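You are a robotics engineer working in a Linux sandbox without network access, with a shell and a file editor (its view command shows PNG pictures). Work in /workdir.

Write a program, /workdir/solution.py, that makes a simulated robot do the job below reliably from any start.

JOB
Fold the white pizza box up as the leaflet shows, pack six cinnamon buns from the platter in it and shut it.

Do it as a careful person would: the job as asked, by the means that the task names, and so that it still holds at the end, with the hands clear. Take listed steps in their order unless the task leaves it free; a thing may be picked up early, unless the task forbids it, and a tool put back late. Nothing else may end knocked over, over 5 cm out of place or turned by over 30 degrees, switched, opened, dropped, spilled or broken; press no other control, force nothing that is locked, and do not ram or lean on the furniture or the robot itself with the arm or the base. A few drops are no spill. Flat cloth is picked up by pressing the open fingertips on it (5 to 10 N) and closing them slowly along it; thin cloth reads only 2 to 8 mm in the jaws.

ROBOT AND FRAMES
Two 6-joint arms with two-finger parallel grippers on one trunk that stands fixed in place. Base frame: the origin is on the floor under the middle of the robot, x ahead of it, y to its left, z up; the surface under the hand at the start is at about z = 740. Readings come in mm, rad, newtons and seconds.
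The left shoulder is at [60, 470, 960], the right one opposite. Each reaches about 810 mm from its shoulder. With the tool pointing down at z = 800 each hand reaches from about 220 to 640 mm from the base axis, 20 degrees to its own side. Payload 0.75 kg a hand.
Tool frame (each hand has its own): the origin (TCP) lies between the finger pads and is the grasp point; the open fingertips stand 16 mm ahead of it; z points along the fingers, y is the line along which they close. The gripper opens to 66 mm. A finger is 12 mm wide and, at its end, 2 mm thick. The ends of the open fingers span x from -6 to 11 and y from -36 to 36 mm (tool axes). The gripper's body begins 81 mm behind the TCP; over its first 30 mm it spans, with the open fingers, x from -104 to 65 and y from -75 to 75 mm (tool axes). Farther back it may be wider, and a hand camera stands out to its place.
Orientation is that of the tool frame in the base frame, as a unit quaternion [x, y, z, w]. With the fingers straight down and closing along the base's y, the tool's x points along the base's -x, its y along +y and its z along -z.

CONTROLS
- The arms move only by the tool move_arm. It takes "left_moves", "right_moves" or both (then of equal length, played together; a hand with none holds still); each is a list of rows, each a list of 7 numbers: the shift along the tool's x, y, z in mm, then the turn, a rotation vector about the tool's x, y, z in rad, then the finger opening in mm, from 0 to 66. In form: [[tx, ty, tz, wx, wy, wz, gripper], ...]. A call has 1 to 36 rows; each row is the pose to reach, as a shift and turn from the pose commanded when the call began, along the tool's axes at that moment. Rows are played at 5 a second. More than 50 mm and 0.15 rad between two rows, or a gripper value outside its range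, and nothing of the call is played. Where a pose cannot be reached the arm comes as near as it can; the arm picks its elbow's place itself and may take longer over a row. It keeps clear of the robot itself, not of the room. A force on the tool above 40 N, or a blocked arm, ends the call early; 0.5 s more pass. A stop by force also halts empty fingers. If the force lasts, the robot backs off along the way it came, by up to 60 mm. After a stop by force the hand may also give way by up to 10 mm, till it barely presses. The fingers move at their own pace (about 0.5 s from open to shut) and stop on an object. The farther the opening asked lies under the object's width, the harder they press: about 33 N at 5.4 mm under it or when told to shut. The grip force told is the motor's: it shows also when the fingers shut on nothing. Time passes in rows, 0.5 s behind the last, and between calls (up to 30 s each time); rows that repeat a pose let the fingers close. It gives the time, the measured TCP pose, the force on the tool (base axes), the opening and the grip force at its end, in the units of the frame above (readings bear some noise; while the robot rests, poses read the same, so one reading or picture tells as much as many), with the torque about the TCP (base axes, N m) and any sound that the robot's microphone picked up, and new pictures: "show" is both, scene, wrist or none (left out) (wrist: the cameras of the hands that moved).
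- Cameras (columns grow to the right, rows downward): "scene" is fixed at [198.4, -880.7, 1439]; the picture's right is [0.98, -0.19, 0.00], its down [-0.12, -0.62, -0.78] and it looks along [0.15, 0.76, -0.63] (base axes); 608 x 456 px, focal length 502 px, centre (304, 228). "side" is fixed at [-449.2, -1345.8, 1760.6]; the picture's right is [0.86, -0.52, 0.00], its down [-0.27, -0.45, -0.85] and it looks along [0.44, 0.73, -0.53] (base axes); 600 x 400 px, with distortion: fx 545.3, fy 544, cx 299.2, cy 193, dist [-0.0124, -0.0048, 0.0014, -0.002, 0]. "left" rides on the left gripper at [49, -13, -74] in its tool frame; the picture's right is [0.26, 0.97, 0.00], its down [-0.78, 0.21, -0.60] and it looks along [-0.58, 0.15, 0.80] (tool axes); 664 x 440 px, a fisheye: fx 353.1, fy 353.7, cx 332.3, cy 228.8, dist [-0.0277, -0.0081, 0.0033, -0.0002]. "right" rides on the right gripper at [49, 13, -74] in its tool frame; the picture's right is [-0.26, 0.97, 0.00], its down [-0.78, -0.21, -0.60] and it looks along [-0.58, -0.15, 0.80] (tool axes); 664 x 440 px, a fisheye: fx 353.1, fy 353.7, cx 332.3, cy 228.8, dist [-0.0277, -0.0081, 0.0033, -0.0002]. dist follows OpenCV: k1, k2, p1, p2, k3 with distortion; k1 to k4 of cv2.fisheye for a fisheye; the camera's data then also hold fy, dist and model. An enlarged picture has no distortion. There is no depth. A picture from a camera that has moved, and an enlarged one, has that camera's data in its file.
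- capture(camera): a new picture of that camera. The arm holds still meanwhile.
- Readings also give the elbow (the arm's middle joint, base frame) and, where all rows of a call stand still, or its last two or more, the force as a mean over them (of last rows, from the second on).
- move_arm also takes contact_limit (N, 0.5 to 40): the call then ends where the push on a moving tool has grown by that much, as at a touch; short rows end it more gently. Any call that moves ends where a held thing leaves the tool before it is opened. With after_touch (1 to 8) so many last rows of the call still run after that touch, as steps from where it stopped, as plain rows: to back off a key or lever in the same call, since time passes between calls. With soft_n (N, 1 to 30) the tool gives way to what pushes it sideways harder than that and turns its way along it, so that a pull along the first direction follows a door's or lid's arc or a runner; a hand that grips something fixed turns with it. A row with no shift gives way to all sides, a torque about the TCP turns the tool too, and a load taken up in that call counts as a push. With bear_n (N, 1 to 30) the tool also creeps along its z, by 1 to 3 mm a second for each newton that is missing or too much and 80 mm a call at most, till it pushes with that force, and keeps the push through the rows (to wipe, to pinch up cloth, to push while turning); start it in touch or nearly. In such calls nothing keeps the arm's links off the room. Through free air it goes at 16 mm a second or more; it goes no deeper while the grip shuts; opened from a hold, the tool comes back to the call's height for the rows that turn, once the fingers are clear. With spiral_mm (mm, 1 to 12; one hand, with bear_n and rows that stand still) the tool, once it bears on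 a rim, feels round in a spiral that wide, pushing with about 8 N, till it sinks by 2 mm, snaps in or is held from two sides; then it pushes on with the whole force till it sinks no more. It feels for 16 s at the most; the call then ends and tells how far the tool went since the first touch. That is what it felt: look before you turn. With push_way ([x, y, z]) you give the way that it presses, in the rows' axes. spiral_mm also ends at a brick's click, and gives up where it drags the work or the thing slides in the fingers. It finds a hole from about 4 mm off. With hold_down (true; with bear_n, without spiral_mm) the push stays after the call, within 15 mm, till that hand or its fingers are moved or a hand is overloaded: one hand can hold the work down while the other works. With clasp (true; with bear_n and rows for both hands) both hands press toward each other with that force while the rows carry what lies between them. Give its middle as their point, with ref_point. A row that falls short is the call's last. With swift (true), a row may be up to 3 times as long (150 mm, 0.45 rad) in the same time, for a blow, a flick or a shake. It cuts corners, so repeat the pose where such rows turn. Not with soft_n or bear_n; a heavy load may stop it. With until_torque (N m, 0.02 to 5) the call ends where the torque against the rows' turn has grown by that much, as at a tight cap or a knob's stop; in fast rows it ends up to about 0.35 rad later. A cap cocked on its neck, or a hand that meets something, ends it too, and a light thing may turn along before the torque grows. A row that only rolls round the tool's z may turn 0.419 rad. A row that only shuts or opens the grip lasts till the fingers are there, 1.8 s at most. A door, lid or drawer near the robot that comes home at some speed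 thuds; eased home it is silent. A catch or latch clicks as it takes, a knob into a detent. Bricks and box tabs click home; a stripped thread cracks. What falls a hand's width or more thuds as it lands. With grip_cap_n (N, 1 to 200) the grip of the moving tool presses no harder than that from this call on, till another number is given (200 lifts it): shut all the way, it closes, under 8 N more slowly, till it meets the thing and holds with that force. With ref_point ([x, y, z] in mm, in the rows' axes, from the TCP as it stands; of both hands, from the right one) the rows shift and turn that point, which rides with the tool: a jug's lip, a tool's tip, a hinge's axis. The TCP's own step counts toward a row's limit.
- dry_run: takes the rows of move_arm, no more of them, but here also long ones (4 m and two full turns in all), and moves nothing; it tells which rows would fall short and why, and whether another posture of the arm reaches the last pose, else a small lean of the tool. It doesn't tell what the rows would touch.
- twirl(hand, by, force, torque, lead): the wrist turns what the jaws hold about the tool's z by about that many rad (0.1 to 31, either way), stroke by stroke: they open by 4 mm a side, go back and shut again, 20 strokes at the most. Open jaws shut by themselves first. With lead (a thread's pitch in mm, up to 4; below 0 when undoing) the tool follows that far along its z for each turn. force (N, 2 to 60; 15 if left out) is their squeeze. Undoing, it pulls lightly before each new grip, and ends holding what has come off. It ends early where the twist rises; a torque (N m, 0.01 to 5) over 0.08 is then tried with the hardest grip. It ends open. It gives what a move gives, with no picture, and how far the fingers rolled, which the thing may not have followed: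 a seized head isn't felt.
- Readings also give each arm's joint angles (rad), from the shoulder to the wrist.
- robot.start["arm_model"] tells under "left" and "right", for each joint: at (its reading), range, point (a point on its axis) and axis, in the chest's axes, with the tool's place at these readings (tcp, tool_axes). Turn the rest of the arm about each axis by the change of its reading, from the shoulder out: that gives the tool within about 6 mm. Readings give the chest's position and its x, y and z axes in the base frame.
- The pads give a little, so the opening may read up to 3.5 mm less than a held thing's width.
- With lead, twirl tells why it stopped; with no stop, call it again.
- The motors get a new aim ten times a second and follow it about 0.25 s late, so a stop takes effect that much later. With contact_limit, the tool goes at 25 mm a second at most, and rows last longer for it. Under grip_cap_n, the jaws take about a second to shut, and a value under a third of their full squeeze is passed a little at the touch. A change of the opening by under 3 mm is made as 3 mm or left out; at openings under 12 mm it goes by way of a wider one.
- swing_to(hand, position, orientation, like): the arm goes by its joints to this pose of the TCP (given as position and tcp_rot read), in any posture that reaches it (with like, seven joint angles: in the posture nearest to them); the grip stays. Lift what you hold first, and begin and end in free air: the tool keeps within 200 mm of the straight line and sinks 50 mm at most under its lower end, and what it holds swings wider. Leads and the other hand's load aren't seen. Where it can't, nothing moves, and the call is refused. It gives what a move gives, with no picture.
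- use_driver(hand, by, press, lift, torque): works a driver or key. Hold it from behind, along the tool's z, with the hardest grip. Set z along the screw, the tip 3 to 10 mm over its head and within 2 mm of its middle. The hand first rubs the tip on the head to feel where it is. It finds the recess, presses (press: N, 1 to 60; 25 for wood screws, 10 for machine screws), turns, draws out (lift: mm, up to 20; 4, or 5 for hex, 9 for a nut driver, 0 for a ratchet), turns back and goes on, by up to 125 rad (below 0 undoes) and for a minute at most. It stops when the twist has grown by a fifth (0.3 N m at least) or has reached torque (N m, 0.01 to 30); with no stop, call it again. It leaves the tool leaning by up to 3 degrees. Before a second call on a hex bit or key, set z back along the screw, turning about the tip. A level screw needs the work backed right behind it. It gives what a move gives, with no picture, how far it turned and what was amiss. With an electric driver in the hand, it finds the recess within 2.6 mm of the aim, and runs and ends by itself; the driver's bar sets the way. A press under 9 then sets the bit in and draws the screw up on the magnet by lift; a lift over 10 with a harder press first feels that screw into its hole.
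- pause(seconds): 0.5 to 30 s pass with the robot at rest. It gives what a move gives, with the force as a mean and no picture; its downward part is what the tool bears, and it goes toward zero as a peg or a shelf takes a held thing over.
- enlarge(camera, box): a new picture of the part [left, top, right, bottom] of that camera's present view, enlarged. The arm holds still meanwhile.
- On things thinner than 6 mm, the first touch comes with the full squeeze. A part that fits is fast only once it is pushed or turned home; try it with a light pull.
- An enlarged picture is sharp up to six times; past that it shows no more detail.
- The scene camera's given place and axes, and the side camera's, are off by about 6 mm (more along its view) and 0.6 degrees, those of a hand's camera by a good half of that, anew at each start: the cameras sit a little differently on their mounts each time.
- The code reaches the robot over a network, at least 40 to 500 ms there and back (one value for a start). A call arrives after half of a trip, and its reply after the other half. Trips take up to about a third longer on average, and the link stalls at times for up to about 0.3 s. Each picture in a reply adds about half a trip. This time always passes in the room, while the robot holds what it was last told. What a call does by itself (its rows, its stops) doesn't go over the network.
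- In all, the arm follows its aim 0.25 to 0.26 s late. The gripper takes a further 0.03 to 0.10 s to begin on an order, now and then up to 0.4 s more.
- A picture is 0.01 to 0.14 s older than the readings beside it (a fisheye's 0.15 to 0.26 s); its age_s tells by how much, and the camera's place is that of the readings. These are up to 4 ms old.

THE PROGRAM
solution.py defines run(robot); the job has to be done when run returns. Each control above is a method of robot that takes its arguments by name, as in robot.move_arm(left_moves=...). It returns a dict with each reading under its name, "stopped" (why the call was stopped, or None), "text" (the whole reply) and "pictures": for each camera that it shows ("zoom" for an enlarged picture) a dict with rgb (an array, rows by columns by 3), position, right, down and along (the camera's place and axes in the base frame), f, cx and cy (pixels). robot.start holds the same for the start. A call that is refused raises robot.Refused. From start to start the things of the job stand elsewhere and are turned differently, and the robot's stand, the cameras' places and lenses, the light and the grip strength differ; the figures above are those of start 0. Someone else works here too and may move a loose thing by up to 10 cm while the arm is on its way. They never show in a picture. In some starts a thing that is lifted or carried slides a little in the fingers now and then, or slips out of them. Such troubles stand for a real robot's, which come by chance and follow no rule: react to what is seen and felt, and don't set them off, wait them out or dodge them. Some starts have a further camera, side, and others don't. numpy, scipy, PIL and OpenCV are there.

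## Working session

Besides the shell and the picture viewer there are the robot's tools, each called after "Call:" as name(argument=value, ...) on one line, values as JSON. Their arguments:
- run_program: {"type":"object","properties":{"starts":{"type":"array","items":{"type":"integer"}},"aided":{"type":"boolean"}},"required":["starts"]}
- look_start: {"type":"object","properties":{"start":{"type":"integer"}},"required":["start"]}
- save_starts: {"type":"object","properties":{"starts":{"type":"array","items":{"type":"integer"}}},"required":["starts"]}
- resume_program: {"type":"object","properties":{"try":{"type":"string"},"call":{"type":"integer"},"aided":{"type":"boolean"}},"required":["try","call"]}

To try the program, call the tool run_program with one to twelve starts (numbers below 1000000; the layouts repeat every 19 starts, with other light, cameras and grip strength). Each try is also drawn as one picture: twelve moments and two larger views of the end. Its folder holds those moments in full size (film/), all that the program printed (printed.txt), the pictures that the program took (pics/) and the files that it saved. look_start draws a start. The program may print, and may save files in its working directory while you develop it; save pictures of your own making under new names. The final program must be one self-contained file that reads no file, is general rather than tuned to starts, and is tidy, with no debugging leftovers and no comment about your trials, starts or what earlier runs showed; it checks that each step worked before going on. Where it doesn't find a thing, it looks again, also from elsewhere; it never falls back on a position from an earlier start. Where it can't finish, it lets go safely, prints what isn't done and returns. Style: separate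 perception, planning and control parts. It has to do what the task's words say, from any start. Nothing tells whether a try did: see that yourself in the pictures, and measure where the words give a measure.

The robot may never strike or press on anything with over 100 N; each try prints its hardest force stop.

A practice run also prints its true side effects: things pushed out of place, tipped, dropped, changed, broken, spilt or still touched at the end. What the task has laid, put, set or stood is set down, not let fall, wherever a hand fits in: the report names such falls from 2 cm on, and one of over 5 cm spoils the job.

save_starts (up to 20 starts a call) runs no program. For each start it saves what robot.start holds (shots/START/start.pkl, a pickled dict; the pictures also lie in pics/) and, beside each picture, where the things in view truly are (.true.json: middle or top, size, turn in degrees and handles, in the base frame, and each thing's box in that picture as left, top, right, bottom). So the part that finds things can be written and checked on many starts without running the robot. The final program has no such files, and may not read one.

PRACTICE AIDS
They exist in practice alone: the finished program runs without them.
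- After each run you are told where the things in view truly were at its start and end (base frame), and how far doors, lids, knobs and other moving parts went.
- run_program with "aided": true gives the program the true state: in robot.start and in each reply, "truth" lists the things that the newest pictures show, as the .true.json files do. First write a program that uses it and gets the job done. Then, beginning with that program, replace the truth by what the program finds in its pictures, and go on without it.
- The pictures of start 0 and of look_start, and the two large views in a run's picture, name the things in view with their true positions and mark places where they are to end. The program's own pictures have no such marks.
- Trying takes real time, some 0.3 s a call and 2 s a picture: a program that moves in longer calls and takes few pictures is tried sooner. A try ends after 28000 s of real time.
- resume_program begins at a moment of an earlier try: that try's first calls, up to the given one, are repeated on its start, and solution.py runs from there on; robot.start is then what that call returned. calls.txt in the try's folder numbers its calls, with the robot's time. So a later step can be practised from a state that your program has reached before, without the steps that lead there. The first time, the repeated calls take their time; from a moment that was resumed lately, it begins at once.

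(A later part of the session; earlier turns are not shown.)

```bash
cd /workdir && cat src/d_control.py && cat dev/h.py
```

```text
# ======================================================================================
# Control
# ======================================================================================

class Stopped(Exception):
    """A move ended before its last row."""


class Arm:
    """Moves one hand to true poses, allowing for joint offsets, sag and friction."""

    SAG = np.array([0, 2.75, 3.1, 12, 9, 0]) / 1000             # rad per N m of the arm's own weight
    FRICTION = np.array([4.2, 0.5, 0, 3, 2, 6]) / 1000          # rad
    LOAD_FRICTION = np.array([0, 1.75, 2.5, 0, 0, 0]) / 1000    # rad per N m
    STIFFNESS = np.array([130, 215, 210, 80, 130, 30.0])        # N m per rad
    LOAD_TRIM = np.array([50, 40, 28, 25, 25, 20]) / 1000       # rad; about 15 N at the fingertips

    other, carrying, pressing, clicks = None, False, False, 0

    def __init__(self, robot, side):
        self.robot, self.side, self.kinematics = robot, side, Kinematics(side)
        self.reading, self.opening, self.way = robot.start, OPEN, np.zeros(6)
        self.given_mount = np.linalg.inv(self.read_pose) @ given_place(robot.start["pictures"][side])
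        self.set_calibration(np.zeros(6), self.given_mount)
        self.rest_here()

    def set_calibration(self, offsets, mount):
        self.offsets, self.mount = offsets, mount

    @property
    def read_pose(self):
        return pose(self.reading[f"{self.side}_position"],
                    Rotation.from_quat(self.reading[f"{self.side}_tcp_rot"]).as_matrix())

    @property
    def joints(self):
        return self.kinematics.inverse(self.read_pose)

    @property
    def pose(self):
        return self.kinematics.forward(self.joints + self.offsets)

    @property
    def goal(self):
        return self.kinematics.forward(self.aim + self.offsets)

    @property
    def gap(self):
        return self.reading[f"{self.side}_finger_gap"]

    def rest_here(self):
        """Take the present pose as the goal, and reckon the command that holds the free arm there."""
        self.aim, self.trim = self.joints, np.zeros(6)
        self.command = self.command_for(self.pose, np.zeros(3))

    def command_for(self, target, push):
        """The pose to command so that the hand comes to a true pose and pushes there."""
        joints = self.kinematics.inverse(target) - self.offsets
        moved, self.pressing = abs(joints - self.aim) > 0.0006, bool(np.any(push))
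        self.way, self.aim = np.where(moved, np.sign(joints - self.aim), self.way), np.where(moved, joints, self.aim)
        tool, axes, points = self.kinematics.chain(joints)
        torque = np.cross(axes, (carry(tool, [0, 0, TIP_Z]) - points) / 1000) @ push
        weight = self.kinematics.gravity(joints)
        friction = (self.FRICTION + self.LOAD_FRICTION * abs(weight - torque)) * self.way
        return self.kinematics.forward(joints - self.SAG * weight + friction + torque / self.STIFFNESS + self.trim)

    def note(self, reading):
        """Take in a reply, and tell why its call ended early. After a stop the robot holds both hands where they are."""
        self.reading, self.clicks = reading, self.clicks + len(re.findall(r"heard:.*click", reading["text"]))
        why = reading["stopped"] or next((key for key in reading if "out of reach" in key), None)
        if why:
            self.aim = self.joints
            self.hold_still()
        if reading["stopped"]:
            self.other.reading = reading
            self.other.hold_still()
        return why

    def hold_still(self):
        self.way = np.zeros(6)
        self.command = self.kinematics.forward(self.joints - self.SAG * self.kinematics.gravity(self.joints))

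    def call(self, rows, **options):
        return self.note(self.robot.move_arm(**{f"{self.side}_moves": np.array(rows, float).tolist()}, **options))

    def press_again(self, command):
        rows = [[*twist_between(self.command, step), self.opening] for step in poses_between(self.command, command, 48, 0.145)]
        self.command = command
        self.call(rows)

    def send(self, rows, **options):
        """Play rows and tell how many are done. Card that slides from between the fingers is no reason to stop."""
        others_command = self.other.command
        why = self.call(rows, **options)
        if not why:
            return len(rows)
        if self.reading["stopped"] and self.other.pressing:
            self.other.press_again(others_command)
        if self.carrying or "left the tool" not in why:
            raise Stopped(why)
        row = re.search(r"row (\d+)", why)
        return max(1, int(row[1]) - 1 if row else len(rows) - 1)

    def rows_between(self, start, end):
        """Commands that lead from one to another in steps that a row allows and the joints can follow."""
        swing = abs(self.kinematics.inverse(end) - self.kinematics.inverse(start)).max()
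        turn = np.linalg.norm(twist_between(start, end)[3:])
        return poses_between(start, end, 48, np.clip(turn * 0.3 / max(swing, 1e-6), 0.02, 0.145))

    def play(self, poses, grips=None, push=(0, 0, 0), **options):
        """Go through true poses, one to a row, pushing with the given force."""
        grips = np.clip(np.broadcast_to(self.opening if grips is None else grips, len(poses)), 0, OPEN)
        steps = [(self.command_for(target, force), grip)
                 for target, grip, force in zip(poses, grips, np.broadcast_to(push, (len(poses), 3)))]
        while steps:
            starts = [self.command] + [command for command, _ in steps]
            steps = [(step, grip) for start, (command, grip) in zip(starts, steps)
                     for step in self.rows_between(start, command)]
            rows = [[*twist_between(self.command, step), grip] for step, grip in steps[:36]]
            self.command, self.opening = steps[len(rows) - 1]
            steps = steps[self.send(rows, **options):]
        self.aim = self.kinematics.inverse(poses[-1]) - self.offsets

    def move(self, target, grip=None, step=30, turn=0.1, **options):
        self.play(poses_between(self.goal, target, step, turn) + [target], grip, **options)

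    def travel(self, target, grip=None, step=44, **options):
        """A long move through free air: the TCP goes straight, while the joints pick the way to turn."""
        start, joints = self.goal, self.kinematics.inverse(target) - self.offsets
        path = [self.kinematics.forward(self.aim + share * (joints - self.aim) + self.offsets)
                for share in np.linspace(0, 1, 21)]
        turn = sum(np.linalg.norm(twist_between(a, b)[3:]) for a, b in zip(path, path[1:]))
        count = int(max(np.linalg.norm(target[:3, 3] - start[:3, 3]) / step, turn / 0.13)) + 1
        poses = [pose(start[:3, 3] + share * (target[:3, 3] - start[:3, 3]),
                      self.kinematics.forward(self.aim + share * (joints - self.aim) + self.offsets)[:3, :3])
                 for share in np.arange(1, count + 1) / count]
        self.play(poses + [target], grip, **options)
        miss = np.linalg.norm(self.pose[:3, 3] - target[:3, 3])
        if miss > 3:
            self.rest_here()
        if miss > 8:
            self.move(target)

    def grip(self, opening, **options):
        self.opening = opening
        self.send([[0, 0, 0, 0, 0, 0, opening]], **options)

    def wait(self, seconds):
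        self.send([[0, 0, 0, 0, 0, 0, self.opening]] * int(5 * seconds))

    def tips_in(self, frame, finger=0.0):
        """Where the point between the fingertips is in a frame; with `finger` at -1 or 1, one fingertip."""
        return carry(np.linalg.inv(frame) @ self.pose, [TIP_X, finger * self.gap / 2, TIP_Z])

    def error(self):
        twist = twist_between(self.goal, self.pose)
        return max(np.linalg.norm(twist[:3]), 140 * np.linalg.norm(twist[3:]))

    def settle(self, tolerance=0.8, limit=0.006, tries=3):
        """Trim the command until the hand is where it should be."""
        for _ in range(tries):
            if self.error() < tolerance:
                return
            error = self.aim - self.joints
            error[abs(error) < 0.0008] = 0
            self.trim = np.clip(self.trim + error * np.where(np.sign(error) == self.way, 0.9, 0.5), -limit, limit)
            self.way = np.where(error != 0, np.sign(error), self.way)
            self.play([self.goal] * 2)

    def follow(self, poses, grips, tolerance=3):
        """Go through poses against a load that yields, pushing harder where the hand lags."""
        for target, grip in zip(poses, grips):
            self.play([target], grip)
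            self.settle(tolerance, self.LOAD_TRIM, 2)

    def capture(self):
        """A picture of the hand's camera, and the joint readings that go with it."""
        data = self.robot.capture(camera=self.side)["pictures"][self.side]
        return data, self.kinematics.inverse(given_place(data) @ np.linalg.inv(self.given_mount))

    def picture(self, data=None, joints=None):
        if data is None:
            data, joints = self.capture()
        tool = self.kinematics.forward(joints + self.offsets)
        return Picture(data, tool @ self.mount, finger_hulls(tool, self.gap))


PRESS = (0, 0, -20)


def touch_down(arm, tool, opening, tolerance=0.8, **options):
    """Come down from above to a pose on the card and press there."""
    arm.move(raised(tool, 4), opening, step=28, **options)
    arm.settle(tolerance)
    arm.play([raised(tool, 1.5), tool, tool, tool], push=[(0, 0, 0)] * 2 + [PRESS] * 2)
    if arm.pose[2, 3] > tool[2, 3] + 3.5:
        raise Stopped("the fingers came down on something else")


def lift_clear(arm, height=CLEAR):
    """Raise the hand straight up until its fingertips are clear of the box."""
    for _ in range(3):
        with contextlib.suppress(Stopped):
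            arm.move(raised(arm.goal, max(0, TABLE + height + TIP_Z - arm.goal[2, 3])), step=36)
        if arm.error() > 6:
            arm.rest_here()
        if arm.pose[2, 3] > TABLE + min(height, 200):
            return
    raise Stopped(f"the {arm.side} hand can't rise")


def drag(arm, frame, shift):
    """Slide the box over the table under the pressing fingertips."""
    start, lag = frame @ DRAG, 7
    arm.travel(raised(start, CLEAR), OPEN)
    arm.move(start)
    arm.play([start] * 2, push=(0, 0, -12))
    arm.move(pose([*(shift + lag * unit(shift)), 0]) @ start, step=10, push=(0, 0, -12))


def slide_by_side(arm, side, frame, goal):
    """Take a standing side between the fingers and slide the box to another place."""
    arm.travel(raised(frame @ handle(side), CLEAR - 24), 56)
    arm.move(frame @ handle(side))
    arm.grip(0, grip_cap_n=18)
    try:
        arm.move(goal @ handle(side), step=14, turn=0.05)
    finally:
        arm.grip(56)


def square_side(arm, side, frame):
    """Stand a side upright between the fingers; its crease's friction then keeps most of that."""
    arm.travel(raised(frame @ handle(side), CLEAR - 24), 56)
    arm.move(frame @ handle(side))
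    arm.grip(0, grip_cap_n=12)
    arm.grip(44)


class Pinch:
    """One go at a crease: the hand rocks about the fingertip that presses beside it, and the other lifts the flap."""

    def __init__(self, arm, frame, crease, box):
        self.arm, self.frame, self.crease = arm, frame, crease
        self.angle, self.overhang = crease.angle(box), crease.overhang(box)
        self.flat, self.folds_over = self.angle < 14, self.angle > 50 and crease.overfold is not None
        if self.folds_over:
            self.inset = min(crease.length - 5, 61 - self.overhang)
        else:
            self.inset = min(crease.insets[not self.flat], 62 - self.overhang)
        self.tilt = -np.degrees(2.7 / (self.inset + crease.length)) if self.flat else -2.0
        self.gap, self.lean = min(OPEN, self.inset + self.overhang + 6), crease.side_lean(arm, frame, self.inset)

    def hand(self, tilt, gap):
        return self.frame @ self.crease.hand(self.inset, tilt, gap, 0, self.lean)

    def rock(self, *stages, squeeze=None, push=PRESS, **options):
        """Each stage is (tilt, gap, most degrees to a row). The fingers answer sooner than the arm, so they wait a row."""
        rows = [(self.tilt, self.gap)]
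        for tilt, gap, pace in stages:
            count = int(np.ceil(max(1, abs(tilt - rows[-1][0]) / pace, abs(gap - rows[-1][1]) / 5)))
            rows += list(np.linspace(rows[-1], (tilt, gap), count + 1)[1:])
        self.tilt, self.gap = rows[-1]
        grips = [gap for _, gap in rows] if squeeze is None else squeeze
        self.arm.play([self.hand(*row) for row in rows[1:] + rows[-1:]], grips, push, **options)

    def raise_flap(self):
        span = self.inset + self.overhang
        squeeze = span - 24 if self.flat else 0
        self.rock((self.tilt, span + 0.5, 1), grip_cap_n=12 if self.flat else 8)
        if self.flat:
            self.arm.grip(squeeze)
            gap = self.arm.gap
            if gap > squeeze + 6:
                self.rock((1, gap, 0.7), (6, gap, 1.2), (16, gap, 2), squeeze=squeeze)
        else:
            self.rock((self.tilt, span - 2.5, 1), (self.tilt, span - 2.5, 1), squeeze=squeeze)
            self.rock((16, self.arm.gap, 3), squeeze=squeeze)
        for tilt in (28, 41, min(self.crease.tilt, 54 - abs(self.lean) / 4 if self.angle < 28 else 48)):
            if self.arm.gap < (max(self.gap - 8, squeeze + 4) if squeeze else 5):
                return
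            self.rock((tilt, self.arm.gap, 3), squeeze=squeeze)

    def fold_over(self):
        slope, tilt = 180 - self.crease.overfold, 42
        gap = (self.inset * sin(slope) + CARD / 2) / sin(slope + tilt)
        self.rock((20, min(self.gap, self.inset + 12), 6), (tilt, gap, 6), grip_cap_n=25)
        if self.crease.pressed and self.inset > 38:
            lift = np.array([2, 5, 8, 8, 8, 4, 0])
            poses = [self.frame @ self.crease.hand(self.inset - k * cos(tilt), tilt, gap - k, k * 0.3, self.lean) for k in lift]
            self.arm.play(poses, gap - lift, np.outer(1 + lift / 11, PRESS))

    def let_go(self):
        self.tilt, self.gap = self.crease.tilt_of(np.linalg.inv(self.frame) @ self.arm.pose), self.arm.gap
        self.rock((max(self.tilt - 8, -1.5), min(OPEN, self.gap + 6), 6), (-1.5, OPEN, 7), push=(0, 0, -15))

    def run(self):
        touch_down(self.arm, self.hand(self.tilt, self.gap), self.gap)
        with contextlib.suppress(Stopped):
            self.fold_over() if self.folds_over else self.raise_flap()
        self.let_go()


def sweep_ear(arm, frame, ear):
    start, opening = ear.hand(ear.SWEEP[0])
    arm.travel(raised(frame @ start, CLEAR), opening, grip_cap_n=25)
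    touch_down(arm, frame @ start, opening, 1.5)
    poses, openings = zip(*ear.path())
    arm.play([frame @ tool for tool in poses], openings, PRESS)


def hold_down(arm, tool, opening=0):
    """Press the fingertips on the card, and stay so."""
    arm.travel(raised(tool, CLEAR), opening, grip_cap_n=20)
    arm.move(tool)
    arm.play([tool] * 2, push=PRESS)
< truncated lines 319-400 >
...sses."""
        left, clicks = self.left, self.left.clicks + self.right.clicks
        left.grip(15)
        left.trim = np.zeros(6)
        left.play([self.astride(14, 2)] * 3, 15)
        for squeeze in (9, 12, 16):
            self.press(ridge, [16])
            left.grip(0, grip_cap_n=squeeze)
            self.press(ridge, [20, 23, 26, 28])
            left.grip(15)
            left.wait(1)
            if left.clicks + self.right.clicks > clicks:
                return True
        self.steady()
        return False

    def seat(self, ridge):
        """Press the tabs into their slots. True at a click. Fingertips that miss the ridge sink too low."""
        right, aside = self.right, pose([0, -90, 50]) @ ridge
        right.travel(aside, 0, grip_cap_n=20)
        right.travel(raised(ridge, 20))
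        right.move(raised(ridge, 6))
        right.settle(1)
        self.press(ridge, [14])
        clicked = right.pose[2, 3] > ridge[2, 3] - 5 and self.click_home(ridge)
        right.move(raised(ridge, 20))
        right.travel(aside)
        return clicked

    def let_go(self):
        """The left hand ends wide open, so that a wall that springs back doesn't cling to it."""
        self.left.trim = np.zeros(6)
        self.left.grip(OPEN)


def raise_lid(arm, frame, flap):
    """Carry the lid up by its flap until the back wall stands, and back to where it will rest."""
    start = frame @ Lid.by_flap(0, flap)
    before = start @ pose([0, 0, -45])
    arm.travel(raised(before, 60), 30)
    arm.move(before)
    arm.settle(1.5)
    arm.move(start)
    arm.grip(0, grip_cap_n=10)
    try:
        if arm.gap > 1.3:
            arm.play([frame @ Lid.by_flap(slope, flap) for slope in (*range(5, 101, 5), *range(94, 44, -7))])
    finally:
        arm.grip(36)
        arm.move(arm.goal @ pose([0, 0, -50]))


class Shutting:
    """The right hand swings the lid over and stays behind the box. The left one takes the corner of lid and flap
    between its fingers, leads the flap down inside the front wall and presses the lid home."""

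    OVER, LINE, LEAN = 58.0, 72.5, 42.0     # the lid's angle before the tuck; the v at which the front finger goes down
    WIDE, SNUG = 44.0, 31.0

    def __init__(self, left, right, left_frame, right_frame):
        self.left, self.right, self.left_frame, self.right_frame = left, right, left_frame, right_frame

    def lead(self, points, gaps, leans=LEAN, push=(0, 0, 0), finger=1):
        """Lead the left hand's front fingertip, or with `finger` at -1 its rear one, through points."""
        self.left.play([self.left_frame @ Lid.hand(points[k], lean, finger * gap / 2)
                        for k, gap, lean in np.broadcast(range(len(points)), gaps, leans)], gaps, push)

    def backstop(self):
        return self.right.tips_in(self.right_frame, -1)[1]

    def swing_over(self, slope):
        poses, openings = zip(*map(Lid.from_behind, [*np.arange(slope - 8, 90 + self.OVER, 5)] + [90 + self.OVER] * 2))
        before = self.right_frame @ poses[0] @ pose([0, 0, -90])
        self.right.travel(raised(before, 60), OPEN, grip_cap_n=20)
        self.right.move(before)
        self.right.move(self.right_frame @ poses[0])
        self.right.play([self.right_frame @ tool for tool in poses], openings)

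    def bend_flap(self):
        self.left.move(raised(self.left_frame @ ON_RIDGE, 8))
        self.lead([(90, 70), (118, 85), (120, 125), (118, 175)], 0, (55, 50, 46, self.LEAN))
        self.lead([(112, 178), (100, 178), (86, 174), Lid.on_flap(self.OVER, 10), Lid.on_flap(self.OVER, 10)], self.WIDE)
        self.left.settle(1.5)
        self.lead([Lid.on_flap(self.OVER, flap) for flap in range(22, 71, 8)], self.WIDE,
                  push=np.outer(np.linspace(0, 1, 7), (0, -2, -2)))

    def tuck(self, slope):
        """True if the flap has gone down inside the front wall. The line moves back as the backstop gives."""
        hold_front_wall(self.left, self.left_frame)
        self.swing_over(slope)
        backstop = self.backstop()
        self.bend_flap()
        self.lead([(self.LINE, height) for height in (118, 111, 105, 100)], self.WIDE, push=(0, -5, -1))
        for inward in (0, 3, 6):
            for heights in ((96, 92, 87, 82), (76, 70, 66, 66)):
                line = self.LINE - inward + np.clip(self.backstop() - backstop, -8, 2)
                self.lead([(line, height) for height in heights], self.SNUG, push=(0, -5, -1))
            if self.left.tips_in(self.left_frame, 1)[2] < 71:
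                self.let_flap_go()
                return True
        self.lead([(line, 90), (85, 100), (110, 110), (135, 110)], self.WIDE)
        return False

    def let_flap_go(self):
        """The rear finger stays on the lid, while the front one passes over the wall."""
        self.lead([(49, height) for height in (86, 85, 84, 83, 82)], (33, 37, 41, 46, 50), (39, 34, 29, 25, 22), finger=-1)

    def press_home(self):
        self.lead([(50, height) for height in (82, 82, 76, 70, 65, 62)], 50, 22, (0, 0, -2), -1)
        self.right.move(raised(self.right.goal, 40), OPEN)
        lift_clear(self.right, 170)
        for force in (2, 5, 8, 12):
            self.lead([(50, 59), (50, 57.5), (50, 57.5)], 50, 22, (0, 0, -force), -1)
            if self.left.tips_in(self.left_frame, -1)[2] < 58.5:
                break
        self.left.move(raised(self.left.goal, 12), step=4)


BUN_GRIP = 3.0


def holds_bun(arm):
    return 1.4 * BUN_RADIUS < arm.gap < 2.2 * BUN_RADIUS


def move_bun(arm, source, target):
    """Carry a bun between two tool poses, over the walls. If the way is barred, it goes back."""
    def over(tool):
        return raised(tool, TABLE + 104 - tool[2, 3])

    def set_down(tool):
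        arm.travel(over(tool), step=36)
        arm.move(raised(tool, 30), step=25)
        arm.settle(1.2)
        if arm.error() > 9:
            raise Stopped("something is in the bun's way")
        arm.move(raised(tool, 1), step=10)

    arm.move(source @ pose([0, 0, -40]), OPEN)
    arm.settle(1.2)
    arm.move(source, step=15)
    arm.grip(0, grip_cap_n=BUN_GRIP)
    arm.carrying = True
    try:
        arm.move(over(source), step=20)
        if holds_bun(arm):
            set_down(target)
    except Stopped:
        if holds_bun(arm):
            arm.move(over(arm.goal), step=20)
            set_down(source)
    finally:
        arm.carrying = False
        arm.grip(min(OPEN, max(arm.gap + 6, 2 * BUN_RADIUS + 4)))
"""dev harness: logging proxy + checkpoints around final.py"""
import sys,pickle,time,traceback,os
sys.path.insert(0,'/workdir/dev')
import final
from final import *
np.set_printoptions(suppress=True,precision=1,linewidth=170)
LOG=open('log.txt','w')
def log(*a): print(*a,file=LOG,flush=True)
def short(n): return ''.join(w[0] for w in n.split())
def angles(r):
    o=[]
    for t in r.get('truth') or []:
        n=t['name']
        if n=='white pizza box': o.append('[%.0f %.0f %.0f %.0f t%s]'%(*t['centre'],(t['yaw']%360)-180,t['tilt']))
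        elif 'now' in t and abs(t['now'])>1.5: o.append('%s %.0f'%(short(n[16:]),t['now']))
    return ' '.join(o[:1]+sorted(o[1:]))
def show(b): return None if b is None else '[%.1f %.1f %.1f] '%(b.x,b.y,b.yaw)+' '.join(sorted('%s %.0f'%(short(n),a) for n,a in b.angles.items() if abs(a)>1.5))
class Proxy:
    verbose=False
    def __init__(s,robot,n=0):
        Proxy.me=s;s._r=robot;s.n=n;s.start=robot.start;s.Refused=robot.Refused;s.last=robot.start;s.known={};s.note(robot.start)
    def note(s,r):
        s.last=r; s.t=r.get('t',getattr(s,'t',0))
        for t in r.get('truth') or []:
            if t['name']=='white pizza box': s.known['box']=t
            elif 'now' in t: s.known[t['name'][16:]]=t['now']
    def truth(s):
        t=s.known['box']; return Box(t['centre'][0],t['centre'][1],t['yaw']%360-180,{h:s.known.get(h,0.) for h in HINGES})
    def __getattr__(s,k):
        f=getattr(s._r,k)
        def g(**kw):
            s.n+=1; r=f(**kw); s.note(r)
            snd=[l for l in r['text'].split('\n') if 'ound' in l or 'heard' in l]
            oor=[str(x)+':'+str(r[x])[:160] for x in r if 'reach' in x]
            if oor: log('  OOR',s.n,*oor)
            if k=='move_arm' and (s.verbose or r['stopped'] or snd):
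                h='left' if 'left_moves' in kw else 'right'
                log('  .',s.n,h[0],'t%.0f'%r['t'],'F%.0f,%.0f,%.0f'%tuple(r[h+'_force']),'g',r[h+'_finger_gap'],r[h+'_grasp_force'],(r['stopped'] or '')[:100],snd or '',angles(r))
            return r
        return g
def tips(A):
    T=A.pose;g=A.gap/2
    return 'h%.1f,%.1f'%tuple((T@[TIP_X,y,16,1])[2]-740 for y in (-g,g))
def st(A,tag=''):
    r=A.reading; log(tag,A.side[0],'t%.0f'%r['t'],'e%.0f,%.0f,%.0f'%tuple(A.pose[:3,3]-A.goal[:3,3]),'F%.0f,%.0f,%.0f'%tuple(r[A.side+'_force']),'g',A.gap,r[A.side+'_grasp_force'],angles(r))
SC={}
def zoom(robot,X,half=110,cam='scene'):
    if cam not in SC: SC[cam]=robot.capture(camera=cam)['pictures'][cam]
    p=SC[cam]
    d=np.array(X)-p['position']; z=d@p['along']; q=np.array([p['f']*(d@p['right'])/z+p['cx'],p['f']*(d@p['down'])/z+p['cy']]); w=half*p['f']/z
    H,W=p['rgb'].shape[:2]; q=np.clip(q,[w,w*.75],[W-w,H-w*.75])
    r=robot.enlarge(camera=cam,box=[int(q[0]-w),int(q[1]-w*.75),int(q[0]+w),int(q[1]+w*.75)]); log('   zoom',angles(r)); return r
class P(pickle.Pickler):
    def persistent_id(s,o): return 'robot' if isinstance(o,Proxy) else None
def stages(robot,init,L,stop=None):
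    t=robot.start.get('t',0); robot=Proxy(robot)
    key=lambda r:'/workdir/dev/ck/%.1f_%.1f_%.1f.pkl'%(r['t'],r['right_position'][0],r['left_position'][0])
    if t>0.5:
        import glob; num=lambda f:np.array(f.split('/')[-1][:-4].split('_'),float); f=min(glob.glob('/workdir/dev/ck/*_*.pkl'),key=lambda f:abs(num(f)-num(key(robot.start)))@[3,1,1])
        u=pickle.Unpickler(open(f,'rb')); u.persistent_load=lambda _:robot
        J,robot.n,robot.known,last=u.load(); i=[n for n,_ in L].index({'square':'fw'}.get(last,last))+1
    else: J=init(robot); i=0
    for name,f in L[i:]:
        log('==',name); t0=time.time()
        try: f(J)
        except Exception:
            log(''.join(traceback.format_exc().splitlines(True)[-7:])); zoom(robot,robot.truth().frame[:3,3],220); return
        r=robot.pause(seconds=0.5)
        P(open(key(r),'wb')).dump((J,robot.n,robot.known,name)); log('CKPT',name,'call',robot.n,'t%.0f'%r['t'],'real %.0f'%(time.time()-t0),angles(r))
        if name==stop: break
def spy():
    """log what the job sees beside the truth"""
    def wrap(cls,name,after=None,before=None):
        f=getattr(cls,name)
        def g(*a,**k):
            if before: before(*a,**k)
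            r=f(*a,**k)
            if after: after(r,*a,**k)
            return r
        setattr(cls,name,g)
    def looked(r,J,arm,*a,**k):
        T=J.robot.truth(); b=J.box; seen={t['name'][16:] for t in J.robot.last.get('truth') or []}
        d=' '.join('%s %.0f/%.0f'%(short(n),b.angles[n],T.angles[n]) for n in HINGES if n in seen and (abs(b.angles[n]-T.angles[n])>3.5 or (a and n in a[0])))
        if not a and max(abs(b.x-T.x),abs(b.y-T.y))<6 and all(abs(b.angles[n]-T.angles[n])<7 for n in HINGES if n in seen): return
        log('look',J.robot.n,arm.side[0],'t%.0f'%J.robot.t,'[%.0f %.0f %.0f] d%.0f,%.0f,%.0f'%(T.x,T.y,T.yaw,b.x-T.x,b.y-T.y,b.yaw-T.yaw),'z%.1f a%.1f,%.1f'%(J.frame[2,3]-740,*np.degrees(J.frame[2,:2])),d)
    wrap(Job,'look',looked)
    def tb(r,pictures,box,*a):
        R=Proxy.me; f='look%04d.pkl'%R.n
        if r is None: log('   LOST',R.n)
        if not os.path.exists(f): pickle.dump(([(p.data,p.place,p.fingers) for p in pictures],box,a,R.truth()),open(f,'wb'))
    wrap(final,'track_box',tb)
    def pic(r,s,data,place=None,fingers=()): s.data=data; s.fingers=fingers
    wrap(Picture,'__init__',pic)
    wrap(final,'drag',before=lambda arm,f,sh:log('drag',sh))
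    wrap(final,'slide_by_side',before=lambda arm,side,f,g:log('slide',side,g[:2,3],'%.0f'%np.degrees(np.arctan2(g[1,0],g[0,0]))))
    wrap(final,'touch_down',lambda r,arm,*a,**k:log('   down','e%.1f,%.1f,%.1f'%tuple(arm.pose[:3,3]-arm.goal[:3,3]),'F%.0f'%arm.reading[arm.side+'_force'][2],tips(arm)))
    wrap(Pinch,'let_go',before=lambda s:log('   top tilt %.0f g %.0f'%(s.tilt,s.arm.gap),' '.join('%s %.0f'%(short(n),s.arm.robot.known.get(n,-99)) for n in [s.crease.name])))
    rh=Arm.rest_here
    def rest(s):
        if hasattr(s,'aim') and s.error()>8: log('   rezero',s.side[0],'%.0f,%.0f,%.0f'%tuple(s.pose[:3,3]-s.goal[:3,3]))
        rh(s)
    Arm.rest_here=rest
    pl=Arm.play
    def play(s,poses,grips=None,push=(0,0,0),**k):
        pl(s,poses,grips,push,**k)
        if np.shape(push)==(7,3): st(s,'   pressed')
    Arm.play=play
    def tbuns(J): return np.reshape([t['centre']+[t['tilt']] for t in J.robot.last.get('truth') or [] if t['name']=='cinnamon bun'],(-1,4))
    def buns(r,J,picture):
        T=tbuns(J); o=[]
        for b in r:
            d=T[:,:2]-b[:2]; k=np.linalg.norm(d,axis=1).argmin() if len(T) else None
            o.append('?%.0f,%.0f'%tuple(b[:2]) if k is None or np.linalg.norm(d[k])>20 else '%.0f,%.0f'%tuple(-d[k]))
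        o=['%d/%d'%(len(r),len(T))]+[x for x in o if x[0]=='?' or np.hypot(*map(float,x.split(',')))>8]+['TILT%.0f,%.0f,%.0f,t%.0f'%tuple(t) for t in T if t[3]>5]
        if len(o)>1: log('  buns',J.robot.n,'t%.0f'%J.robot.t,*o)
        pickle.dump((picture.data,picture.place,picture.fingers,T),open('buns%03d.pkl'%J.robot.n,'wb'))
    wrap(Job,'buns_in',buns)
    wrap(final,'move_bun',lambda r,arm,*a:st(arm,'  moved %s'%r))
    wrap(final,'holds_bun',lambda r,arm:st(arm,'  grip'))
    wrap(Job,'packed_buns',lambda r,*a:log('packed',*['%.0f,%.0f'%tuple(b) for b in r]))
    wrap(Job,'retire',before=lambda J:log('RETIRE'))
    for cls,names in ((WallLock,('stand_up','roll','steady','seat')),(Shutting,('swing_over','bend_flap','tuck','press_home'))):
        for n in names: wrap(cls,n,lambda r,s,*a,n=n:st(s.left,'  %s %s'%(n,r)))
    def pressed(r,s,tool,forces):
        T=s.right.robot.truth(); log('    press',forces[-1],'e%.0f,%.0f,%.0f'%tuple(s.right.pose[:3,3]-tool[:3,3]),'uvh %.0f,%.0f,%.1f'%tuple(s.right.tips_in(T.frame)),'F%.0f'%s.right.reading['right_force'][2],'L%.0f,%.0f'%tuple(s.left.tips_in(T.frame)[1:]),'g',s.left.gap,'wt %.0f iw %.0f'%(T.angles['wall top'],T.angles['inner wall']))
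    wrap(WallLock,'press',pressed)
    wrap(Job,'is_shut',lambda r,J:log('is_shut',r,'%.0f+%.0f'%(J.box.angles['back wall'],J.box.angles['lid']),angles(J.robot.last)))
    wrap(final,'raise_lid',lambda r,arm,*a:st(arm,'  raised'))
    wrap(final,'calibrate',lambda r,arms,*a:log('cal',show(r[0]),r[1],*[np.degrees(A.offsets) for A in arms]))

NAMES='survey clear sides ears roll fw lock bears wings flap lid pack shut'.split()
def whole(robot,stop=None,pre={}):
    def one(J,k):
        if NAMES[k] in pre: pre[NAMES[k]](J)
        J.persist(J.steps()[k][1])
    stages(robot,Job,[(n,lambda J,k=k:one(J,k)) for k,n in enumerate(NAMES)]+[('end',Job.retire)],stop)
```

```bash
cd /workdir && sed -n 1,142p src/c_planning.py
```

```text
# ======================================================================================
# Planning
# ======================================================================================

ACROSS = rot_z(90) @ DOWN               # fingers down, closing along x
CLEAR = 110.0                           # fingertips this far above the card pass over the walls
PARKED = {"left": pose([340, 200, 1030], rot_x(-38) @ rot_z(-90) @ DOWN),       # its camera overlooks the box
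          "right": pose([310, -540, 1040], DOWN)}


def view_pose(arm, target, rotation, height, ahead=16):
    """Tool pose whose camera is `height` over the table and has the target `ahead` degrees off the fingers' line."""
    ray = rotation @ [-sin(ahead), 0, cos(ahead)]
    camera = np.array([*target[:2], TABLE]) + ray * height / ray[2]
    tool = pose(camera - rotation @ arm.mount[:3, 3], rotation)
    tool[0, 3] = np.clip(tool[0, 3], 285, 450)
    for _ in range(40):
        if not arm.kinematics.reaches(tool):
            tool[:2, 3] += 10 * unit(arm.kinematics.shoulder[:2] - tool[:2, 3])
    return tool


def calibration_views(arm, box):
    """Poses that show the blank from many directions, so that each joint's offset tells."""
    views = {"right": ((0, 0, 0, 360, 14), (-25, -15, -15, 290, 12), (0, 0, -15, 260, 14), (45, 25, 0, 300, 14),
                       (90, 0, -22, 300, 20), (90, 0, 0, 330, 20), (90, 0, 0, 230, 25)),
             "left": ((-90, 0, 0, 380, 30), (-120, -10, -10, 330, 25), (-90, 0, -20, 330, 20),
                      (-50, 0, -15, 330, 22), (-30, -25, -10, 280, 20), (0, -35, 0, 330, 12))}[arm.side]
    target = carry(box.frame, [0, 60 if arm.side == "left" else 0, 0])
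    return [view_pose(arm, target, rot_z(yaw) @ rot_x(side) @ rot_y(lean) @ DOWN, height, ahead)
            for yaw, side, lean, height, ahead in views]


def tips_at(first, second, roll=0.0):
    """Tool pose and opening that put the two fingertips on two points, the tool's y pointing toward +v."""
    first, second = np.array(first, float), np.array(second, float)
    across = unit(second - first) * np.sign(second[1] - first[1])
    along = unit([0, 0, -1] + across * across[2])
    rotation = np.stack([np.cross(across, along), across, along], 1) @ rot_y(roll)
    return tool_pose(np.eye(4), (first + second) / 2, rotation), np.linalg.norm(second - first)


def raised(tool, height):
    return pose([0, 0, height]) @ tool


class Crease:
    """A crease that is worked with one fingertip on the card beside it and the other on the flap's edge.

    Card springs back, so a flap is raised in several goes and at last folded over to `overfold`
    and, if `pressed`, pressed down there.
    """

    def __init__(self, name, middle, inward, length, goal, overfold=None, pressed=False, flip=False, panels=(),
                 insets=(7, 14), tilt=54):
        self.name, self.length, self.goal, self.overfold, self.pressed = name, length, goal, overfold, pressed
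        self.frame, self.panels = pose([*middle, CARD], rot_z(inward)), [name, *panels]
        self.insets, self.tilt = insets, tilt
        self.rotation, self.inner_finger = rot_z(-90 if flip else 90) @ DOWN, 0.5 if flip else -0.5

    def angle(self, box):
        return box.angles[self.name] + (box.angles["wall top"] if self.name == "inner wall" else 0)

    def overhang(self, box):
        """How far beyond the crease the flap reaches."""
        return -carry(np.linalg.inv(box.frame @ self.frame), box.corners(self.panels))[:, 0].min()

    def hand(self, inset, tilt, gap, height=0.0, lean=0.0):
        rotation = rot_y(tilt) @ self.rotation @ rot_y(np.interp(tilt, (6, 26), (0, lean)))
        return tool_pose(self.frame, [inset, 0, height], rotation, self.inner_finger * gap)

    def side_lean(self, arm, frame, inset):
        """The least lean along the crease that keeps the wrist bent while the hand rocks."""
        def pitch(lean):
            least = min(arm.kinematics.inverse(frame @ self.hand(inset, tilt, 40, 0, lean))[4] for tilt in range(0, 55, 3))
            return min(least, Kinematics.LEAST_PITCH)

        return max((0, 6, -6, 12, -12, 18, -18), key=pitch)

    def tilt_of(self, tool):
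        inward = self.frame[:3, :3].T @ tool[:3, 1] * self.inner_finger
        return np.degrees(np.arctan2(-inward[2], inward[0]))

    def key_poses(self):
        return [self.hand(7, 0, OPEN), self.hand(7, self.tilt, 55), self.hand(self.length - 5, 40, 30)]


SIDES = [Crease("left side", (HALF_WIDTH, 0), 180, WALL, 82, 148, pressed=True, flip=True),
         Crease("right side", (-HALF_WIDTH, 0), 0, WALL, 82, 148, pressed=True)]
ROLL = Crease("inner wall", (-16, 147), -90, 50.5, 84, 160, insets=(2, 2))
FRONT_WALL = Crease("front wall", (-16, HALF_DEPTH), -90, 61, 13, panels=["wall top", "inner wall"], tilt=45)
WINGS = [Crease("left lid wing", (LID_HALF_WIDTH, -236), 180, 45.2, 86, 172, flip=True),
         Crease("right lid wing", (-LID_HALF_WIDTH, -236), 0, 45.2, 86, 172)]
FLAP = Crease("lid flap", (-16, LID_HINGE - LID_DEPTH), 90, 45, 33, flip=True)      # its spring holds the lid shut


class Ear:
    """A front ear is swept inward by one fingertip, which circles the other one as that presses on the base."""

    PIVOT = (15, -43)
    SWEEP = [(-23, 10), (-10, 17), (0, 20), (14, 19), (25, 8), (30, -8), (33, -22), (32, -34)]
    RETURN = [(32, -34), (33, -28), (33, -21), (32, -14), (31, -7), (30, 0), (28, 7), (26, 14)]

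    def __init__(self, hand):
        self.name, self.sign = f"{hand} front ear", 1 if hand == "left" else -1
        self.middle, self.side = np.array([70 * self.sign, 75, 0]), SIDES[hand == "right"]

    def hand(self, tip):
        """Tool pose and opening with the sweeping fingertip so far inside the side and beyond the ear's crease."""
        def point(inside, beyond, height):
            return self.sign * (HALF_WIDTH - inside), 83.7 + beyond, CARD + height

        return tips_at(point(*self.PIVOT, 0), point(*tip, 0.06 * np.linalg.norm(np.subtract(tip, self.PIVOT))))

    def path(self):
        sweep = [tip for a, b in zip(self.SWEEP, self.SWEEP[1:]) for tip in np.linspace(a, b, 4)[1:]]
        return [self.hand(tip) for tip in sweep + self.RETURN]

    def key_poses(self):
        return [self.hand(tip)[0] for tip in self.SWEEP[::2] + self.SWEEP[-1:]]


class BackEar:
    """A back ear is swept in by the closed fingertips, while the other hand presses on the base."""

    HOLD = tool_pose(np.eye(4), [-5, 30, CARD + 1], rot_x(-22) @ DOWN @ rot_y(-15))
    RADIUS, HEIGHT = 40.0, 34.0

    def __init__(self, hand):
        self.name, self.sign = f"{hand} back ear", 1 if hand == "left" else -1

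    def hand(self, angle):
        point = [self.sign * (HALF_WIDTH - self.RADIUS * sin(angle)), -83.7 - self.RADIUS * cos(angle), self.HEIGHT]
        return tool_pose(np.eye(4), point, rot_x(15) @ DOWN)

    def path(self):
        return [self.hand(angle) for angle in (*range(-30, 131, 10), 138, 144, 147, 147, 147, *range(130, 50, -12))]

    def key_poses(self):
        return [self.hand(angle) for angle in (-35, 90, 147)]
```

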